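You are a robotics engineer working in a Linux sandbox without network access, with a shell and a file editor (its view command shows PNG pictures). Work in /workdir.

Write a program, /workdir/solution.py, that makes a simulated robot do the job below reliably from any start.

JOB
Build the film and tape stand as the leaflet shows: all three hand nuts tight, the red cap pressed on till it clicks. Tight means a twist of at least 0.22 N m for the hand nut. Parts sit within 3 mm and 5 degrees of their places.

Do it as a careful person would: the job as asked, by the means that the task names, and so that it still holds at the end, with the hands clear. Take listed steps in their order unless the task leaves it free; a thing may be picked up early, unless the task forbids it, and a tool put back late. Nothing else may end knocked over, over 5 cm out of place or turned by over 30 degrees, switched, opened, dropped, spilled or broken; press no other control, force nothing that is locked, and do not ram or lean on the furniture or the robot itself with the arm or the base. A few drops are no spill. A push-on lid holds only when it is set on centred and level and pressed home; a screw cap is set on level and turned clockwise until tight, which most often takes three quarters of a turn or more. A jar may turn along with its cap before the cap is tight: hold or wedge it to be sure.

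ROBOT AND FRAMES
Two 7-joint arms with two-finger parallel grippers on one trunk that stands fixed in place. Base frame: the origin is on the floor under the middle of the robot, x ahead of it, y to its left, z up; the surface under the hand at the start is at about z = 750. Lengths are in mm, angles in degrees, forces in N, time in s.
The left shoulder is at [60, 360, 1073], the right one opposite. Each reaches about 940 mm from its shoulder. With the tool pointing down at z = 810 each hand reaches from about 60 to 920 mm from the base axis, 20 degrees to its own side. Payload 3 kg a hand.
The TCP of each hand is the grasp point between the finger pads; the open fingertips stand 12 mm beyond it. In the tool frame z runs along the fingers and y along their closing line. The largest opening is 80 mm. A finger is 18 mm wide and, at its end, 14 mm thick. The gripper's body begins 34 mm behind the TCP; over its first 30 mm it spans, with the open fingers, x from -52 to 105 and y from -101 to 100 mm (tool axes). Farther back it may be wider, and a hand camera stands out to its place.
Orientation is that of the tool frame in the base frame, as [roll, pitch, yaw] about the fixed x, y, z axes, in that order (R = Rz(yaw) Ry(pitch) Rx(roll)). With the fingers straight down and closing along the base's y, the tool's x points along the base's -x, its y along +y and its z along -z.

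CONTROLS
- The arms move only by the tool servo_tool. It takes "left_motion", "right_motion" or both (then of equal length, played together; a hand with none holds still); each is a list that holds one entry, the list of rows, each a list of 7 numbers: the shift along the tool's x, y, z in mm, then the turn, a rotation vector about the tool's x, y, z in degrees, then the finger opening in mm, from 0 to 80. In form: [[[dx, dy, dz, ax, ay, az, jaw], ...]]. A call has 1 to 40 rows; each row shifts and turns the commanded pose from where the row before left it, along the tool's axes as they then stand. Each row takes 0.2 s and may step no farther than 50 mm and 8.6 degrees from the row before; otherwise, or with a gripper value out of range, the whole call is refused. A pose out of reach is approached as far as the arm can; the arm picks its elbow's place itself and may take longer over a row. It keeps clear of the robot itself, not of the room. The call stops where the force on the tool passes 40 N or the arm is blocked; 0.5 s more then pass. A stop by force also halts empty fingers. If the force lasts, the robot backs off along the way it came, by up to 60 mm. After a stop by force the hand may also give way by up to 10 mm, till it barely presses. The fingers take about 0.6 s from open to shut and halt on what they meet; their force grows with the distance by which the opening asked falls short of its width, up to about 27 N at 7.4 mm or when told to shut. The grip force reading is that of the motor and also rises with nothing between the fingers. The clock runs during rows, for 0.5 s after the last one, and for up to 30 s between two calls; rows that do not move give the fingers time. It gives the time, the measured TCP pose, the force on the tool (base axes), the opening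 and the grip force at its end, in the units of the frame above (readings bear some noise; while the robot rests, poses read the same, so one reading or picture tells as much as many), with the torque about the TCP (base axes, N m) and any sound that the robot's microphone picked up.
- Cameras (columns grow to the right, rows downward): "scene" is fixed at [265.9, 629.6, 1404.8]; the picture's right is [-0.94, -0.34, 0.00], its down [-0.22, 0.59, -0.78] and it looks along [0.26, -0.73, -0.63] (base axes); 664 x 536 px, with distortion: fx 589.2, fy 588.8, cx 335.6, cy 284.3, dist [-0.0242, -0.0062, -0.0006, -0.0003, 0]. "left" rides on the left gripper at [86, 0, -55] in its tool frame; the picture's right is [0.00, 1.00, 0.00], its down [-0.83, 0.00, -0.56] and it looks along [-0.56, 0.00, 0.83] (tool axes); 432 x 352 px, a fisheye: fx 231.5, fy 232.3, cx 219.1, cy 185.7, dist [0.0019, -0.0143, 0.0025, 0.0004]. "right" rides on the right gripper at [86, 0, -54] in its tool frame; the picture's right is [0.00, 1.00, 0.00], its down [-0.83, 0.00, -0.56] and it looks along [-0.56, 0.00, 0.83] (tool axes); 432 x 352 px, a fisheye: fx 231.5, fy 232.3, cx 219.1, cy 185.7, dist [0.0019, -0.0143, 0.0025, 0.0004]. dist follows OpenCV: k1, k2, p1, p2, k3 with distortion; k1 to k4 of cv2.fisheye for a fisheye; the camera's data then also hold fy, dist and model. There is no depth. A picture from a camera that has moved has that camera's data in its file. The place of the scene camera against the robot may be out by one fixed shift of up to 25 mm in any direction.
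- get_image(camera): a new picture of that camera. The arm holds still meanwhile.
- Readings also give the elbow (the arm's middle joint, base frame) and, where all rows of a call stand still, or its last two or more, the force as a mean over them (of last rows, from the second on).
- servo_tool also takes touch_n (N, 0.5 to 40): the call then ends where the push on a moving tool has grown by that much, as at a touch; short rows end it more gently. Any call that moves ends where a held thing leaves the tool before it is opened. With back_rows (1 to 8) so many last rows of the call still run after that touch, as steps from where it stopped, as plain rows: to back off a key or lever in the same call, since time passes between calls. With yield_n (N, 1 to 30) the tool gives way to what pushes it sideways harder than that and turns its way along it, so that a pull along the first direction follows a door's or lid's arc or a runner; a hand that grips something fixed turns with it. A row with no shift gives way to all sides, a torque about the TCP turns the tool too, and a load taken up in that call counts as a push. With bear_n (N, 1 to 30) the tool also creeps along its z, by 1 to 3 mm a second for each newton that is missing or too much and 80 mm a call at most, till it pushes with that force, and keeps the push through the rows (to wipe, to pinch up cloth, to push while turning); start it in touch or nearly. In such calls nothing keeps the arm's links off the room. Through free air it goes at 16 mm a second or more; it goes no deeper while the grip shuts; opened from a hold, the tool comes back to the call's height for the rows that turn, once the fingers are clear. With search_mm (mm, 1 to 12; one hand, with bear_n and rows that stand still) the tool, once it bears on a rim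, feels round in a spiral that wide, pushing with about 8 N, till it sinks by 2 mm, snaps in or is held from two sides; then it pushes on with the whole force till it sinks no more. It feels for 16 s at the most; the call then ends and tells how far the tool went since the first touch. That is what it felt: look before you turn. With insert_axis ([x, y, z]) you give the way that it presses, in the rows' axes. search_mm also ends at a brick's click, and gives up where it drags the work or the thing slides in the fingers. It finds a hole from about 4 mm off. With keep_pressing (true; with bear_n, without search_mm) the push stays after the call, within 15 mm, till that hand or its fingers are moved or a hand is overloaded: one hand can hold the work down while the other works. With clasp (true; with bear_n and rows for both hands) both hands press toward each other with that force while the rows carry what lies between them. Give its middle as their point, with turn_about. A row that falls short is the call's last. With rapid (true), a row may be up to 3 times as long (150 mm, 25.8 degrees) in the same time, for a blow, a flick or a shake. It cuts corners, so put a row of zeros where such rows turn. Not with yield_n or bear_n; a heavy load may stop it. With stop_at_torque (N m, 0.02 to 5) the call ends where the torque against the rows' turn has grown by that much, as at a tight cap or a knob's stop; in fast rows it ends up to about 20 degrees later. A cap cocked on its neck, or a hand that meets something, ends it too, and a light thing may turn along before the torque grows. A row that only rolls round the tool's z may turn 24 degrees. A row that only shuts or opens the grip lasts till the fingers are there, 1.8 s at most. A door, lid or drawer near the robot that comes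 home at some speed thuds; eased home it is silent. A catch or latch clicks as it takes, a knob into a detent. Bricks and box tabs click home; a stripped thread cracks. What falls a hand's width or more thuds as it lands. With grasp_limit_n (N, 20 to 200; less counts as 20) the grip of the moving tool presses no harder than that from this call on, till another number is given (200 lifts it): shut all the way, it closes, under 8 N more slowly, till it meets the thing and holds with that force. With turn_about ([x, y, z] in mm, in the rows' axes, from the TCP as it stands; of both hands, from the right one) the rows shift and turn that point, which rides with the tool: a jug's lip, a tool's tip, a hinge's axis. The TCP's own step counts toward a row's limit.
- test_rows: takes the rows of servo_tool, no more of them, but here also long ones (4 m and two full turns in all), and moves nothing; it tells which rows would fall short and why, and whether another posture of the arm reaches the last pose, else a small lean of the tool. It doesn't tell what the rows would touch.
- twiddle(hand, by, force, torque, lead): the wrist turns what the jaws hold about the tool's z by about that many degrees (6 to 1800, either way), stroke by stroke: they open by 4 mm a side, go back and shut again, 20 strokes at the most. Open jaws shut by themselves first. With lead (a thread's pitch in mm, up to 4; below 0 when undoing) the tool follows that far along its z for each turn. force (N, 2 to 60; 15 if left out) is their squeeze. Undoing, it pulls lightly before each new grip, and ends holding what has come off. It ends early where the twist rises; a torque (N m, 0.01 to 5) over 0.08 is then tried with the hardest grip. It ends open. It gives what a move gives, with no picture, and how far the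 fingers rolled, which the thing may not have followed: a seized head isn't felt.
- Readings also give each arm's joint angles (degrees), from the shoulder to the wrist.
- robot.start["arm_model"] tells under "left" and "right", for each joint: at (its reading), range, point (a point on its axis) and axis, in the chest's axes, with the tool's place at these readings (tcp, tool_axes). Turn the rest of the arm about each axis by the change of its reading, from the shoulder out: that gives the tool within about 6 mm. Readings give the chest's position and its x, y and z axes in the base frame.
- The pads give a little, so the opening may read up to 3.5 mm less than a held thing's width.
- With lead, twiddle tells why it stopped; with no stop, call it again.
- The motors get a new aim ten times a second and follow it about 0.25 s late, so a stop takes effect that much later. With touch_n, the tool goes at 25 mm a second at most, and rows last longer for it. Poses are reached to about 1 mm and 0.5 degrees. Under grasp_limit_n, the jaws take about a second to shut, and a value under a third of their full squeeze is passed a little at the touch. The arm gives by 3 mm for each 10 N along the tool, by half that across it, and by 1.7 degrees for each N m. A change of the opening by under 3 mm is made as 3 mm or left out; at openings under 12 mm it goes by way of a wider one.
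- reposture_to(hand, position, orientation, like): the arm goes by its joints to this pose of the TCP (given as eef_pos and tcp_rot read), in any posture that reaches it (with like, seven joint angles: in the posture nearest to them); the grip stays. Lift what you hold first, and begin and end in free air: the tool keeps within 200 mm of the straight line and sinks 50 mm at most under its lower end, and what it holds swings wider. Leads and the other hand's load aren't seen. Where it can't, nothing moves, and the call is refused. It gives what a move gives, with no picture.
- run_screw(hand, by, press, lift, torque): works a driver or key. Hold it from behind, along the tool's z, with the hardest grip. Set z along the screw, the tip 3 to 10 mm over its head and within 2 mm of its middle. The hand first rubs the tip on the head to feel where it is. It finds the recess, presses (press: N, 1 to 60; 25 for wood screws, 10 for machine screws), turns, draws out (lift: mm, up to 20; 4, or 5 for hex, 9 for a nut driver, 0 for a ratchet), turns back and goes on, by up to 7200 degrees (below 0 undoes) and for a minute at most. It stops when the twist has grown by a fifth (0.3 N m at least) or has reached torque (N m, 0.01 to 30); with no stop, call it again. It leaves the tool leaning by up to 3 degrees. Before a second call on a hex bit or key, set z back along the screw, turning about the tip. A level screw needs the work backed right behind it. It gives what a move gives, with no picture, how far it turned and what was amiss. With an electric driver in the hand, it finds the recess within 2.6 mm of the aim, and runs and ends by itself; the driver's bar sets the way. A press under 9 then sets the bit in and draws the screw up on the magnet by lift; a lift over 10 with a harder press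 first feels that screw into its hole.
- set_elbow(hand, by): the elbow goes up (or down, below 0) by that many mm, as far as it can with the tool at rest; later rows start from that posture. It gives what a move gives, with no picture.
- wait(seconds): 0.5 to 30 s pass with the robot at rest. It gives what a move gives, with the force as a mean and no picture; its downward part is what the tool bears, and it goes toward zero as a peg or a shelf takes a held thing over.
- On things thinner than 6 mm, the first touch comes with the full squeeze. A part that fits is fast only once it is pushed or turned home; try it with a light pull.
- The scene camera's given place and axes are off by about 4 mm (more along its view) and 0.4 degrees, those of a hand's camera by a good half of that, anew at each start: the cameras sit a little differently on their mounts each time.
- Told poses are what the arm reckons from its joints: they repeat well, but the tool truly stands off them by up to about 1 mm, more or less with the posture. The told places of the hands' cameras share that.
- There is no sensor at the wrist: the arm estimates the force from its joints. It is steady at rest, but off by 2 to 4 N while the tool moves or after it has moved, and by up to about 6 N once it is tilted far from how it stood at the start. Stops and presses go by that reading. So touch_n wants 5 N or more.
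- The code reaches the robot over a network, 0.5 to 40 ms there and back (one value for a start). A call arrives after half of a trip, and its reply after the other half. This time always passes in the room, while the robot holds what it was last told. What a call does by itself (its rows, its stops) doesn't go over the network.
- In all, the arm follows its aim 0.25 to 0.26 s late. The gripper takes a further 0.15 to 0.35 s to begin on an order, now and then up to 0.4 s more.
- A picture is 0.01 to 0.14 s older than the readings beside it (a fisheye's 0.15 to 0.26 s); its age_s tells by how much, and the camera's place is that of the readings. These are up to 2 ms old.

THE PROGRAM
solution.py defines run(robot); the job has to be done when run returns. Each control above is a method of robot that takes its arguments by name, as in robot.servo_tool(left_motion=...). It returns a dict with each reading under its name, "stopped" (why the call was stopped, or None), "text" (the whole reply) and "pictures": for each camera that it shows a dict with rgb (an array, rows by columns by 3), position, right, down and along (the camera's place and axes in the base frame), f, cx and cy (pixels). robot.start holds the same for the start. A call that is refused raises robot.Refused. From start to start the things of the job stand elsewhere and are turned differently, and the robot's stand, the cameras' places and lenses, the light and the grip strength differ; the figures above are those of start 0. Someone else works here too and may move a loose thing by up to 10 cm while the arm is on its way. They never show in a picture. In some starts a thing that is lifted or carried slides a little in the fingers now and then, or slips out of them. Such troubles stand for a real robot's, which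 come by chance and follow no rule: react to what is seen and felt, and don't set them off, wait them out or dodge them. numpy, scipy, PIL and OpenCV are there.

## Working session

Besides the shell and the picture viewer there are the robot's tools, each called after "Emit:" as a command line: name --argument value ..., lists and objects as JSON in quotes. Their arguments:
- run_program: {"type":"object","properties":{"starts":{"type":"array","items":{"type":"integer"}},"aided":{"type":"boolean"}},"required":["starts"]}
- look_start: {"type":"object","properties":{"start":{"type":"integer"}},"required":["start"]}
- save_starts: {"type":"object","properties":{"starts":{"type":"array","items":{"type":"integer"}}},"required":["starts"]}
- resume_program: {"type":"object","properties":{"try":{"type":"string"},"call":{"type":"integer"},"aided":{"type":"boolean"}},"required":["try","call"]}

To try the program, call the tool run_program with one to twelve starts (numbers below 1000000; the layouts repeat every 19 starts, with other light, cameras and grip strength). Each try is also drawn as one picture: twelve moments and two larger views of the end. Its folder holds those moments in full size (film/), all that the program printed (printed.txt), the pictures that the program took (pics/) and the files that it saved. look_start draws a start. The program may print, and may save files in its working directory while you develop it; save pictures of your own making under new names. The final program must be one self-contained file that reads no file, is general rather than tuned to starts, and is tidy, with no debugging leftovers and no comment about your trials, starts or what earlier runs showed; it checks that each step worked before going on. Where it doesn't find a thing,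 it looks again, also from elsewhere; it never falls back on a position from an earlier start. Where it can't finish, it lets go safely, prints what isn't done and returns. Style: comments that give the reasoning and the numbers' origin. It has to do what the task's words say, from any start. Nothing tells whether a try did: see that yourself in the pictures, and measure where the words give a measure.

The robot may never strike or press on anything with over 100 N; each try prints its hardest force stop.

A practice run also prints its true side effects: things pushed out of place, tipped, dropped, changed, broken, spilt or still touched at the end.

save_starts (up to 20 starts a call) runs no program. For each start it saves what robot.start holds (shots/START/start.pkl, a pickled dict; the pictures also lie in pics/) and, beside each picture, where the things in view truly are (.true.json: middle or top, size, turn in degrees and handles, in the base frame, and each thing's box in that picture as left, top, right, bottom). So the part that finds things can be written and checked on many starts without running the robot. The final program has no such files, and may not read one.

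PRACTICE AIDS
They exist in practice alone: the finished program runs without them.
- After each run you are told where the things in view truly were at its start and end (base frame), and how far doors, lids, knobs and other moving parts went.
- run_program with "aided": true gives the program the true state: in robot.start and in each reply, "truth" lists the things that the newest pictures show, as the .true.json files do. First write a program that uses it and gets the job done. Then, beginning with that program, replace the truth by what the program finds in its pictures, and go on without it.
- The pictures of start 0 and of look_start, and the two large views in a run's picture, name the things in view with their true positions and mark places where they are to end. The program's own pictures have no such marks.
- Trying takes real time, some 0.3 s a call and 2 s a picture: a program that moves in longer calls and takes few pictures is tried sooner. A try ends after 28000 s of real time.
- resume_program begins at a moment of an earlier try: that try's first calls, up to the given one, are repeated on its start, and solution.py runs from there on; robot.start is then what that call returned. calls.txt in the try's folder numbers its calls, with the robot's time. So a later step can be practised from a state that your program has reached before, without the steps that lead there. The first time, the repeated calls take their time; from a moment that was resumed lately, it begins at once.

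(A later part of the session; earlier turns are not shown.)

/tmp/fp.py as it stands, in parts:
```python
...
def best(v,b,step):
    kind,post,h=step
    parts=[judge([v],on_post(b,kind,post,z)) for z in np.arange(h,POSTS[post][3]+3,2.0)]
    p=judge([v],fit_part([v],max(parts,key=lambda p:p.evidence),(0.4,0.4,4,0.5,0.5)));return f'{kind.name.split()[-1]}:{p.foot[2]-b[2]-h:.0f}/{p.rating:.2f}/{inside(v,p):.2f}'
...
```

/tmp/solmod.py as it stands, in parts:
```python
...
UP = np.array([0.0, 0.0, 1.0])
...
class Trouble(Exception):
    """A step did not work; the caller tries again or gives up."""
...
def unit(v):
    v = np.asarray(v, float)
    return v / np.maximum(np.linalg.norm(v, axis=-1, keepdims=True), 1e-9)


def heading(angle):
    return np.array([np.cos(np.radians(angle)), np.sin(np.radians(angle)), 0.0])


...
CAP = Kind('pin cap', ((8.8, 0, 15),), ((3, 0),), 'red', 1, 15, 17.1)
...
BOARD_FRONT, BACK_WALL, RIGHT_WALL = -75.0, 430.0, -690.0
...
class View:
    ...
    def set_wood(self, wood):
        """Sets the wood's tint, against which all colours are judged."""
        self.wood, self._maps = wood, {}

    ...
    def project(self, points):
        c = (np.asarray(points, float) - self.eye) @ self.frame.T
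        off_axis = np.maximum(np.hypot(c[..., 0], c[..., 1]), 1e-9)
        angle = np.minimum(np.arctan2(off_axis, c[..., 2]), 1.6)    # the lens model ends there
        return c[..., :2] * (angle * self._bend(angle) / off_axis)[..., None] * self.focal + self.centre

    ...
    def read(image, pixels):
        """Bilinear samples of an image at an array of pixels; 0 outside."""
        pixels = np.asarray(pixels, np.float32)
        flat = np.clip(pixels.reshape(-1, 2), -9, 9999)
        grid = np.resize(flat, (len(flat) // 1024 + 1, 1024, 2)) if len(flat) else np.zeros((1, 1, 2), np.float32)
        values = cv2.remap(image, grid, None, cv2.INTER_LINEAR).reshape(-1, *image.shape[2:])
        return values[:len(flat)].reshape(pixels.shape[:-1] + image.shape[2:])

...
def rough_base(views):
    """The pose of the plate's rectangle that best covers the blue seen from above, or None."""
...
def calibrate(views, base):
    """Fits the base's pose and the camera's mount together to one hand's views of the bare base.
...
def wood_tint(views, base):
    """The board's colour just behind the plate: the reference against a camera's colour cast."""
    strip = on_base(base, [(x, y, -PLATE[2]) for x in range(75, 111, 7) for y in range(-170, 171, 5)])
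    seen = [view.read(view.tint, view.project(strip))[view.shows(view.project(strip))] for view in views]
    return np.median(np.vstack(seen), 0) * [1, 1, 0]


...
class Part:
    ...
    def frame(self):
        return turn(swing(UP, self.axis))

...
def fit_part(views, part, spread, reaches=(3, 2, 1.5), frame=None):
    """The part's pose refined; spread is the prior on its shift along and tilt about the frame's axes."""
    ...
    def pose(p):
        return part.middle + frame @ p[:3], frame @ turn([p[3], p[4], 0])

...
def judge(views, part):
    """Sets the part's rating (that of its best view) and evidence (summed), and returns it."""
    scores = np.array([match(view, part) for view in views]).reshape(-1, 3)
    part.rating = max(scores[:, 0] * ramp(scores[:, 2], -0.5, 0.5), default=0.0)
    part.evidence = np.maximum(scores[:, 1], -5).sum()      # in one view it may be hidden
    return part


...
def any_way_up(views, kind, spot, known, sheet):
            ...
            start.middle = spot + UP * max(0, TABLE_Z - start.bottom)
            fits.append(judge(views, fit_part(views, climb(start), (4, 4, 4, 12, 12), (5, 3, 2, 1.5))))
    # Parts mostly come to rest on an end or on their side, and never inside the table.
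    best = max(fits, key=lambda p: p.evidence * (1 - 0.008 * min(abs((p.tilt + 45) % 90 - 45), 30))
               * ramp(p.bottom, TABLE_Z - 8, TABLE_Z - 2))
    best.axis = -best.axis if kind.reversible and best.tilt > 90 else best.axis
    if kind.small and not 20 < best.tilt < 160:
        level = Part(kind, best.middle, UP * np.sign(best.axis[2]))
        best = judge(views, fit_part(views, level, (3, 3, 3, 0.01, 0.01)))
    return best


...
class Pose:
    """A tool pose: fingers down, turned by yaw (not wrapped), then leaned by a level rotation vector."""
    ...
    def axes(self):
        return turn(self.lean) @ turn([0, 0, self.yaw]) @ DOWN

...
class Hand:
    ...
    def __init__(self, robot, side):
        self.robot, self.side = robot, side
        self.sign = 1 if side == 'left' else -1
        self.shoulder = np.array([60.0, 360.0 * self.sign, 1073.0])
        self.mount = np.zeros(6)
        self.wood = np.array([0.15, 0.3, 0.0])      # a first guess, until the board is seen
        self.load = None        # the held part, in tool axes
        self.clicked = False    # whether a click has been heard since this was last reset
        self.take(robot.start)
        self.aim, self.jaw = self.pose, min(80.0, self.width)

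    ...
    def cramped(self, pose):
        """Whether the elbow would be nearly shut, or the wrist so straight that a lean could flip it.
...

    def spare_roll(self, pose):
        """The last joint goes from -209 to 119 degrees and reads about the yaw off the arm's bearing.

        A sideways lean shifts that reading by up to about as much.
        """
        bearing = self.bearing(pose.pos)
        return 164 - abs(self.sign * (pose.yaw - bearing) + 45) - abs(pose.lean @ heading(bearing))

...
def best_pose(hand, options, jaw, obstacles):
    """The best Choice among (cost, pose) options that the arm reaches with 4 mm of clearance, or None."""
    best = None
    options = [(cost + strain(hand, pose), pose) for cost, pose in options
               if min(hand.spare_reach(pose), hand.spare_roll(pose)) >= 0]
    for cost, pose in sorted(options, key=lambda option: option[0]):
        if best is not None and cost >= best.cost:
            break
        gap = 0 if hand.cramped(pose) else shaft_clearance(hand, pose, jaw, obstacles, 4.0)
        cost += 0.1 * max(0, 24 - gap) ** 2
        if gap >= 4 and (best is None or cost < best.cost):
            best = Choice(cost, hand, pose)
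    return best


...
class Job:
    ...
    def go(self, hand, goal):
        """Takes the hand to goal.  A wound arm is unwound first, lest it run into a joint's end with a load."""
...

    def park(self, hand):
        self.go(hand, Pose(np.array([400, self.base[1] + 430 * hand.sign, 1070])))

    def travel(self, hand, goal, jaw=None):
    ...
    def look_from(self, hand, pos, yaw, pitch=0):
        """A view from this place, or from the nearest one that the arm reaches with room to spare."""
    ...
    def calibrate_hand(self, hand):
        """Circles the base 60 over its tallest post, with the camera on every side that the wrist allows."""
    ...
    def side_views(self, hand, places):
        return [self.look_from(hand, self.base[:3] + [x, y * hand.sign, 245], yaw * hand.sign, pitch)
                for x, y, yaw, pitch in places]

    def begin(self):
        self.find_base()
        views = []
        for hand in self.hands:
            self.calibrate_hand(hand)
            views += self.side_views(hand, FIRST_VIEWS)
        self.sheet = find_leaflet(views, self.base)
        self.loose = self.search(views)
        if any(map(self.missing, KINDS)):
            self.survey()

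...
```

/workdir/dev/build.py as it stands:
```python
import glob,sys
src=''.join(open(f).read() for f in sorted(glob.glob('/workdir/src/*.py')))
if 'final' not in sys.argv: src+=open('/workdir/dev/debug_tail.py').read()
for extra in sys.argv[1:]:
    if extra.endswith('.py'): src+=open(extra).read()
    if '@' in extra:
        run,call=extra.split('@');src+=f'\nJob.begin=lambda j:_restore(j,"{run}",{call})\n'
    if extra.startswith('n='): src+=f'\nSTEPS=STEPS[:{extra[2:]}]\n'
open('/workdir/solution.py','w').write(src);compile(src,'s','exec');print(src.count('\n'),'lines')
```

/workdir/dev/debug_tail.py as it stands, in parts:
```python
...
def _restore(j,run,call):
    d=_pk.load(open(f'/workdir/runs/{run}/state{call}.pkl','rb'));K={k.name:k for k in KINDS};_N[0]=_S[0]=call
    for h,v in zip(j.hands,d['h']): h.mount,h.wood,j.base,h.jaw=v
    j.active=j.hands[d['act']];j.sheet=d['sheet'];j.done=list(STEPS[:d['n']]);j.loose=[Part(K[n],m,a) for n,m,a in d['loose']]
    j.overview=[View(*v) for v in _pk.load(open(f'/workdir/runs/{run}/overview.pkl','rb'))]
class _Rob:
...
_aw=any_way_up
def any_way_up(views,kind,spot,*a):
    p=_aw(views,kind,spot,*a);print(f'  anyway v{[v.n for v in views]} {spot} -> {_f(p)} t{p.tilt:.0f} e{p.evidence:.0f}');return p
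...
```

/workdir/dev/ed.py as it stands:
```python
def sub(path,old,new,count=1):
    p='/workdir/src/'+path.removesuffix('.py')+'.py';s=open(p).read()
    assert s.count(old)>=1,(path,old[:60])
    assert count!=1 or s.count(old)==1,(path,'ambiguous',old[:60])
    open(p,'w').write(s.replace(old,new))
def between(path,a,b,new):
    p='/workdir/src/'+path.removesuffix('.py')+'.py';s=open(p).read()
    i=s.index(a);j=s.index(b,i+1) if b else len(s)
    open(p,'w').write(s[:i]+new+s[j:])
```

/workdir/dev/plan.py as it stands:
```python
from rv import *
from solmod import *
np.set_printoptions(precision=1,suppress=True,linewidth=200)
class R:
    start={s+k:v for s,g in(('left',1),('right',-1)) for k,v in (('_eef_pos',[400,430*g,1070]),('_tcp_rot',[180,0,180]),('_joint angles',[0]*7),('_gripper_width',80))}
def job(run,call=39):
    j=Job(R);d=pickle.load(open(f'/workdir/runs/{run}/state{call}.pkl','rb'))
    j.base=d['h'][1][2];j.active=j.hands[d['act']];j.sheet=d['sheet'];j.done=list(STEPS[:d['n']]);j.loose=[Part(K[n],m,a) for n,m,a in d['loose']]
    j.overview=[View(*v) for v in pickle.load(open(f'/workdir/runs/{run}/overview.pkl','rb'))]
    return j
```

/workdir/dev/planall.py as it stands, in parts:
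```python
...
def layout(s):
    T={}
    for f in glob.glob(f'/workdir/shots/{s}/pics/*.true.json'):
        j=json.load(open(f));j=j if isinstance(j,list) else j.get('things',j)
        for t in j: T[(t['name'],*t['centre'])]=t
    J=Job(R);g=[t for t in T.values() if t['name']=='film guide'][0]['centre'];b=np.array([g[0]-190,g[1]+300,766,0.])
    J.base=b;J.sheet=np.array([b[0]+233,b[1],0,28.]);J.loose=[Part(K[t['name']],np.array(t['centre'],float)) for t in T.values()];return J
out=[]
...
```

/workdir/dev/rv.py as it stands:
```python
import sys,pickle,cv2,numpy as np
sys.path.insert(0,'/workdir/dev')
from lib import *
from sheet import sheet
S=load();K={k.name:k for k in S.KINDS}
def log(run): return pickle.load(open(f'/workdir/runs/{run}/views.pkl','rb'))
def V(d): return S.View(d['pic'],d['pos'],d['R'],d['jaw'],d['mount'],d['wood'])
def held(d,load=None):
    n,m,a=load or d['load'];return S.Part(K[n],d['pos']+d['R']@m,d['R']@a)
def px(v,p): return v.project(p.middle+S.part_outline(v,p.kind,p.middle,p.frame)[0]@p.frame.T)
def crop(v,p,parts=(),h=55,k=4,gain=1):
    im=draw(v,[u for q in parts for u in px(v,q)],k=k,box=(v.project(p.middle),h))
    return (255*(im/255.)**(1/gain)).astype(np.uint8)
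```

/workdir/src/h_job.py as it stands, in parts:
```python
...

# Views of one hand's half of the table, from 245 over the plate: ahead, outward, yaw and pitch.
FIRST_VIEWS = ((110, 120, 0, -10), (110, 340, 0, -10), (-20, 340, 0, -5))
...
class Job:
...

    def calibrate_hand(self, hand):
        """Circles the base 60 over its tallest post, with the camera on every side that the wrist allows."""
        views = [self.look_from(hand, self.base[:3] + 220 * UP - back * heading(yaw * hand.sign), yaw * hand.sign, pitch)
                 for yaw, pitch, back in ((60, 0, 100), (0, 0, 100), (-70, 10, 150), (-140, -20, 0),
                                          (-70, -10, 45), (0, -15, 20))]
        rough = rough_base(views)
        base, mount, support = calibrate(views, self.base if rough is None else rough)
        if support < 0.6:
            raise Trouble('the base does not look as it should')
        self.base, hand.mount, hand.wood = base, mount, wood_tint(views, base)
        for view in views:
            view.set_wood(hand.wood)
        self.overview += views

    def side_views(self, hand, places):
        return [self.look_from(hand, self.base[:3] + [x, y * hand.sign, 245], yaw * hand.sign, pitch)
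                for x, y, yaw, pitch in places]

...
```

View /workdir/pics/v.png

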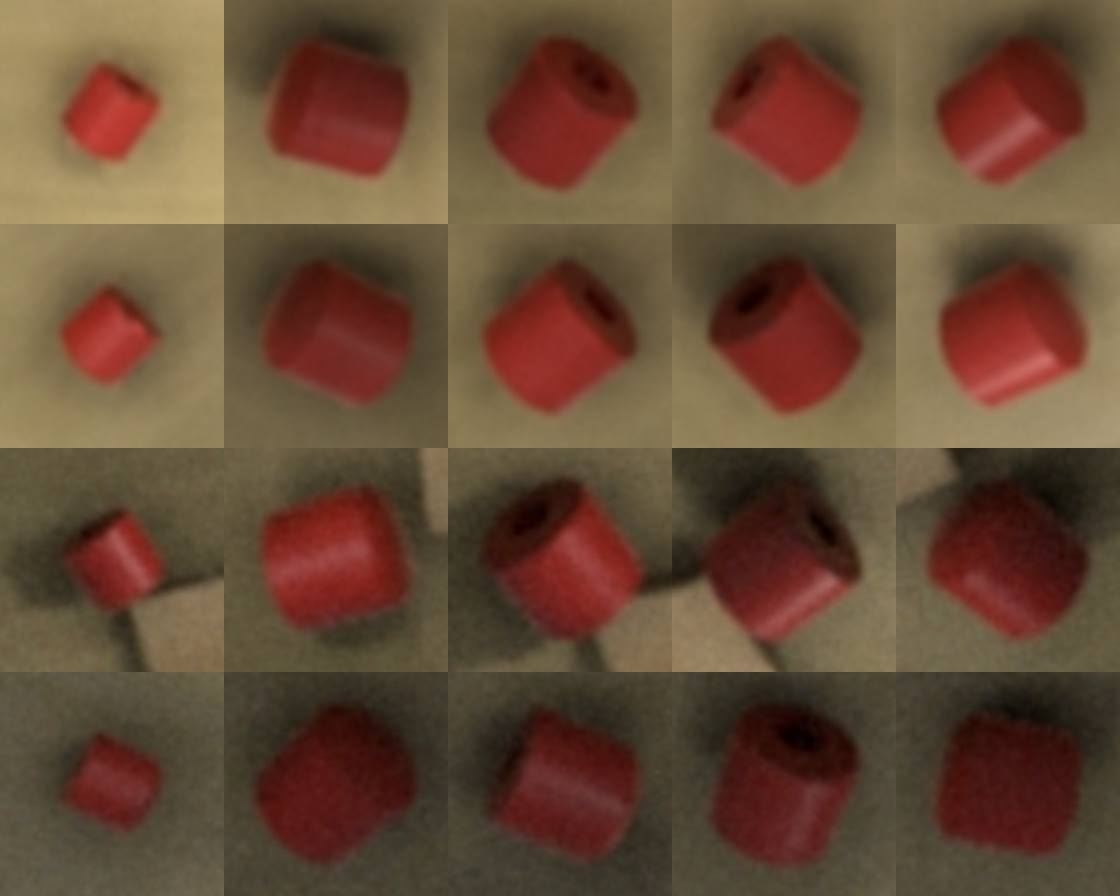

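```bash
cd /workdir && cat > /tmp/e1.py <<'E'
from ed import *
sub('e_stray','''def any_way_up(views''','''def closed_end(views, cap):
    """The cap's axis toward its closed top: the bore reads 0.5 or more darker than its rim, the top under 0.15."""
    ring, vote = np.array([heading(a) for a in range(0, 360, 30)]) @ cap.frame.T, 0.0
    for view, end in itertools.product(views, (1, -1)):
        face = cap.middle + end * cap.axis * CAP.height / 2
        if unit(view.eye - face) @ cap.axis * end > 0.3:
            middle, rim = (np.median(view.read(view.tint, view.project(face + r * ring))[:, 2]) for r in (1.5, 6))
            vote += end * np.clip(middle - rim + 0.3, -0.3, 0.3)
    return cap.axis if vote >= 0 else -cap.axis


def any_way_up(views''')
sub('e_stray','''        best = judge(views, fit_part(views, level, (3, 3, 3, 0.01, 0.01)))
''','''        best = judge(views, fit_part(views, level, (3, 3, 3, 0.01, 0.01)))
    best.axis = closed_end(views, best) if kind is CAP else best.axis
''')
sub('f_hand','''        self.load = None        # the held part, in tool axes
''','''        self.load = None        # the held part, in tool axes
        self.neighbour = None   # where the other hand waits while this one works
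''')
sub('f_hand','''    def spare_roll(self, pose):''','''    def crowds(self, pose):
        """Whether hand or wrist would come within 350 of the waiting hand: from about 300 on, the arm holds back."""
        return min(np.linalg.norm((spot - self.neighbour)[:2]) for spot in (pose.pos, pose.pos - 207 * pose.axes[:, 2])) < 350

    def spare_roll(self, pose):''')
sub('g_plan','''gap = 0 if hand.cramped(pose) else''','''gap = 0 if hand.cramped(pose) or hand.crowds(pose) else''')
sub('h_job','''    def park(self, hand):
        self.go(hand, Pose(np.array([400, self.base[1] + 430 * hand.sign, 1070])))
''','''    def parking(self, sign):
        """As far to its side as the wall lets a hand wait."""
        return np.array([350, self.base[1] - (RIGHT_WALL + 145) * sign, 1070])

    def park(self, hand):
        self.go(hand, Pose(self.parking(hand.sign)))
''')
sub('h_job','''        for hand in self.hands:
            self.calibrate_hand(hand)
''','''        for hand in self.hands:
            hand.neighbour = self.parking(-hand.sign)
            self.calibrate_hand(hand)
''')
E
dev/py /tmp/e1.py; grep -h BEGIN runs/037_*/log.txt runs/031_*/log.txt| cut -c1-36; sed -i 's/^    j.overview=\[View(\*v) for v in _pk.load/    for h in j.hands: h.neighbour=j.parking(-h.sign)\n&/' dev/debug_tail.py; sed -i 's/^    return j$/    for h in j.hands: h.neighbour=j.parking(-h.sign)\n    return j/' dev/plan.py; sed -i 's/J.base=b;/J.base=b;[setattr(h,"neighbour",J.parking(-h.sign)) for h in J.hands];/' dev/planall.py; dev/py -u dev/planall.py | cut -c1-250
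```

```text
BEGIN [522.6 -39.9 766.   -0.2] [arr
BEGIN [572.8 -88.3 766.    0. ] [arr
BEGIN [572.  -90.5 765.8   0. ] [arr
BEGIN [523.8 -39.7 766.2   0. ] [arr
BEGIN [573.6 -91.3 766.   -0.2] [arr
BEGIN [573.6 -41.3 766.   -0. ] [arr
BEGIN [ 522.9 -140.4  765.8   -0. ] 
BEGIN [572.4 -91.1 765.9  -0.1] [arr
BEGIN [522.3 -39.7 766.   -0. ] [arr
BEGIN [623.7 -39.3 765.9  -0.1] [arr
BEGIN [523.7 -89.6 766.   -0.1] [arr
BEGIN [523.2 -39.4 766.1  -0.1] [arr
BEGIN [ 523.8 -139.1  765.9   -0.3] 
BEGIN [573.1 -39.9 765.9  -0.3] [arr
BEGIN [623.7  10.6 765.9   0.1] [arr
BEGIN [573.8 -89.1 766.3  -0.2] [arr
BEGIN [523.2 -38.7 766.4  -0.1] [arr
BEGIN [ 522.9 -141.4  765.9    0.2] 
BEGIN [524.   60.3 766.   -0. ] [arr
BEGIN [620.7  11.  765.9   0.1] [arr
BEGIN [624.4 -40.5 766.   -0.2] [arr
BEGIN [522.2 -90.4 766.3  -0. ] [arr
BEGIN [522.3 -41.2 765.6  -0.3] [arr
BEGIN [521.7 -41.1 766.    0. ] [arr
0 14s pad:r(87,y51,p20,s61) down[-209.    0.] nut:r(17,y162,p0,s117)
1 18s seat:r(64,y34,p20,s26) down[-212.    0.] spacer:r(43,y206,p0,s54) nut:l(15,y-142,p0,s47)
2 13s cap:r(32,y-41,p0,s17) spacer:r(19,y-34,p0,s54) nut:l(57,y-16,p8,s14) down[-202.    0.]
3 13s pad:r(52,y7,p14,s22) down[-209.    0.] seat:r(15,y59,p0,s167) spacer:r(26,y179,p0,s131) nut:r(35,y158,p0,s84) nut:r(36,y152,p0,s62)
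4 19s pad:r(60,y131,p14,s227) down[-209.    0.] cap:r(21,y-1,p0,s106) nut:l(25,y-23,p0,s47) nut:l(15,y5,p0,s8) nut:r(57,y180,p14,s145) down[-202.    0.]
5 11s 
6 17s cap:l(68,y-181,p20,s133) down[-194.    0.]
7 25s CLEAR guide:r(-3,y-3,p0,s48) down[-196. -280.] DRAG [-22. -28.   0.] cost11 y-97 p14 pad:r(54,y28,p14,s14) down[-209.    0.] nut:l(55,y-3,p14,s22) down[-202.  -40.] nut:l(89,y-32,p8,s23) down[-202.    0.]
8 21s CLEAR guide:r(-3,y4,p0,s51) down[-196. -280.] DRAG [ -8. -50.   0.] cost26 y174 p26 CLEAR roll:r(-8,y4,p0,s104) down[-213. -160.] pad:r(82,y181,p32,s5) down[-209.    0.] cap:r(69,y170,p8,s22) down[-194.    0.] spacer:r(15,y145,p0,s66) nut:r(67,
9 15s nut:r(63,y174,p14,s171) down[-202.    0.]
10 12s nut:l(15,y18,p0,s33)
11 19s spacer:r(39,y174,p0,s127) nut:l(61,y-177,p20,s108) down[-202.    0.]
12 14s cap:r(52,y-37,p14,s120) down[-194.    0.] spacer:r(73,y6,p8,s24) down[-195.    0.] nut:r(36,y-19,p0,s38)
13 10s seat:r(29,y9,p0,s39) cap:r(32,y118,p0,s147) spacer:r(15,y132,p0,s127)
14 11s spacer:l(35,y-172,p0,s146)
15 10s pad:r(97,y67,p20,s21) down[-209.    0.] spacer:r(23,y-3,p0,s66) nut:l(17,y-199,p0,s103)
16 11s pad:r(63,y34,p14,s9) down[-209.    0.] nut:r(21,y2,p0,s34)
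17 13s cap:r(79,y22,p8,s117) down[-194.    0.] spacer:r(39,y201,p0,s200)
18 16s CLEAR roll:r(-5,y-4,p0,s97) down[-213.  -80.] cap:r(20,y-3,p0,s56) spacer:r(73,y180,p20,s93) down[-195.    0.] nut:r(39,y136,p0,s192)
```

```bash
cd /workdir && cat > /tmp/e1.py <<'E'
from ed import *
between('h_job','''    def calibrate_hand(self, hand):''','''    def side_views(''','''    def calibrate_hand(self, hand):
        """Circles the base 60 over its tallest post, with the camera on every side that the wrist allows."""
        for _ in range(3):
            views = [self.look_from(hand, self.base[:3] + 220 * UP - back * heading(yaw * hand.sign), yaw * hand.sign, pitch)
                     for yaw, pitch, back in CALIBRATION_VIEWS]
            rough = rough_base(views)
            self.base, mount, support = calibrate(views, self.base if rough is None else rough)
            if support > 0.6:       # else the base may have been moved between the views
                break
        else:
            raise Trouble('the base does not look as it should')
        hand.mount, hand.wood = mount, wood_tint(views, self.base)
        for view in views:
            view.set_wood(hand.wood)
        self.overview += views

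''')
sub('h_job','''# Views of one hand's half''','''# Views of the base: yaw, pitch, and how far the hand stands back from its middle.
CALIBRATION_VIEWS = ((60, 0, 100), (0, 0, 100), (-70, 10, 150), (-140, -20, 0), (-70, -10, 45), (0, -15, 20))
# Views of one hand's half''')
E
dev/py /tmp/e1.py; python3 dev/build.py
```

```text
2014 lines
```

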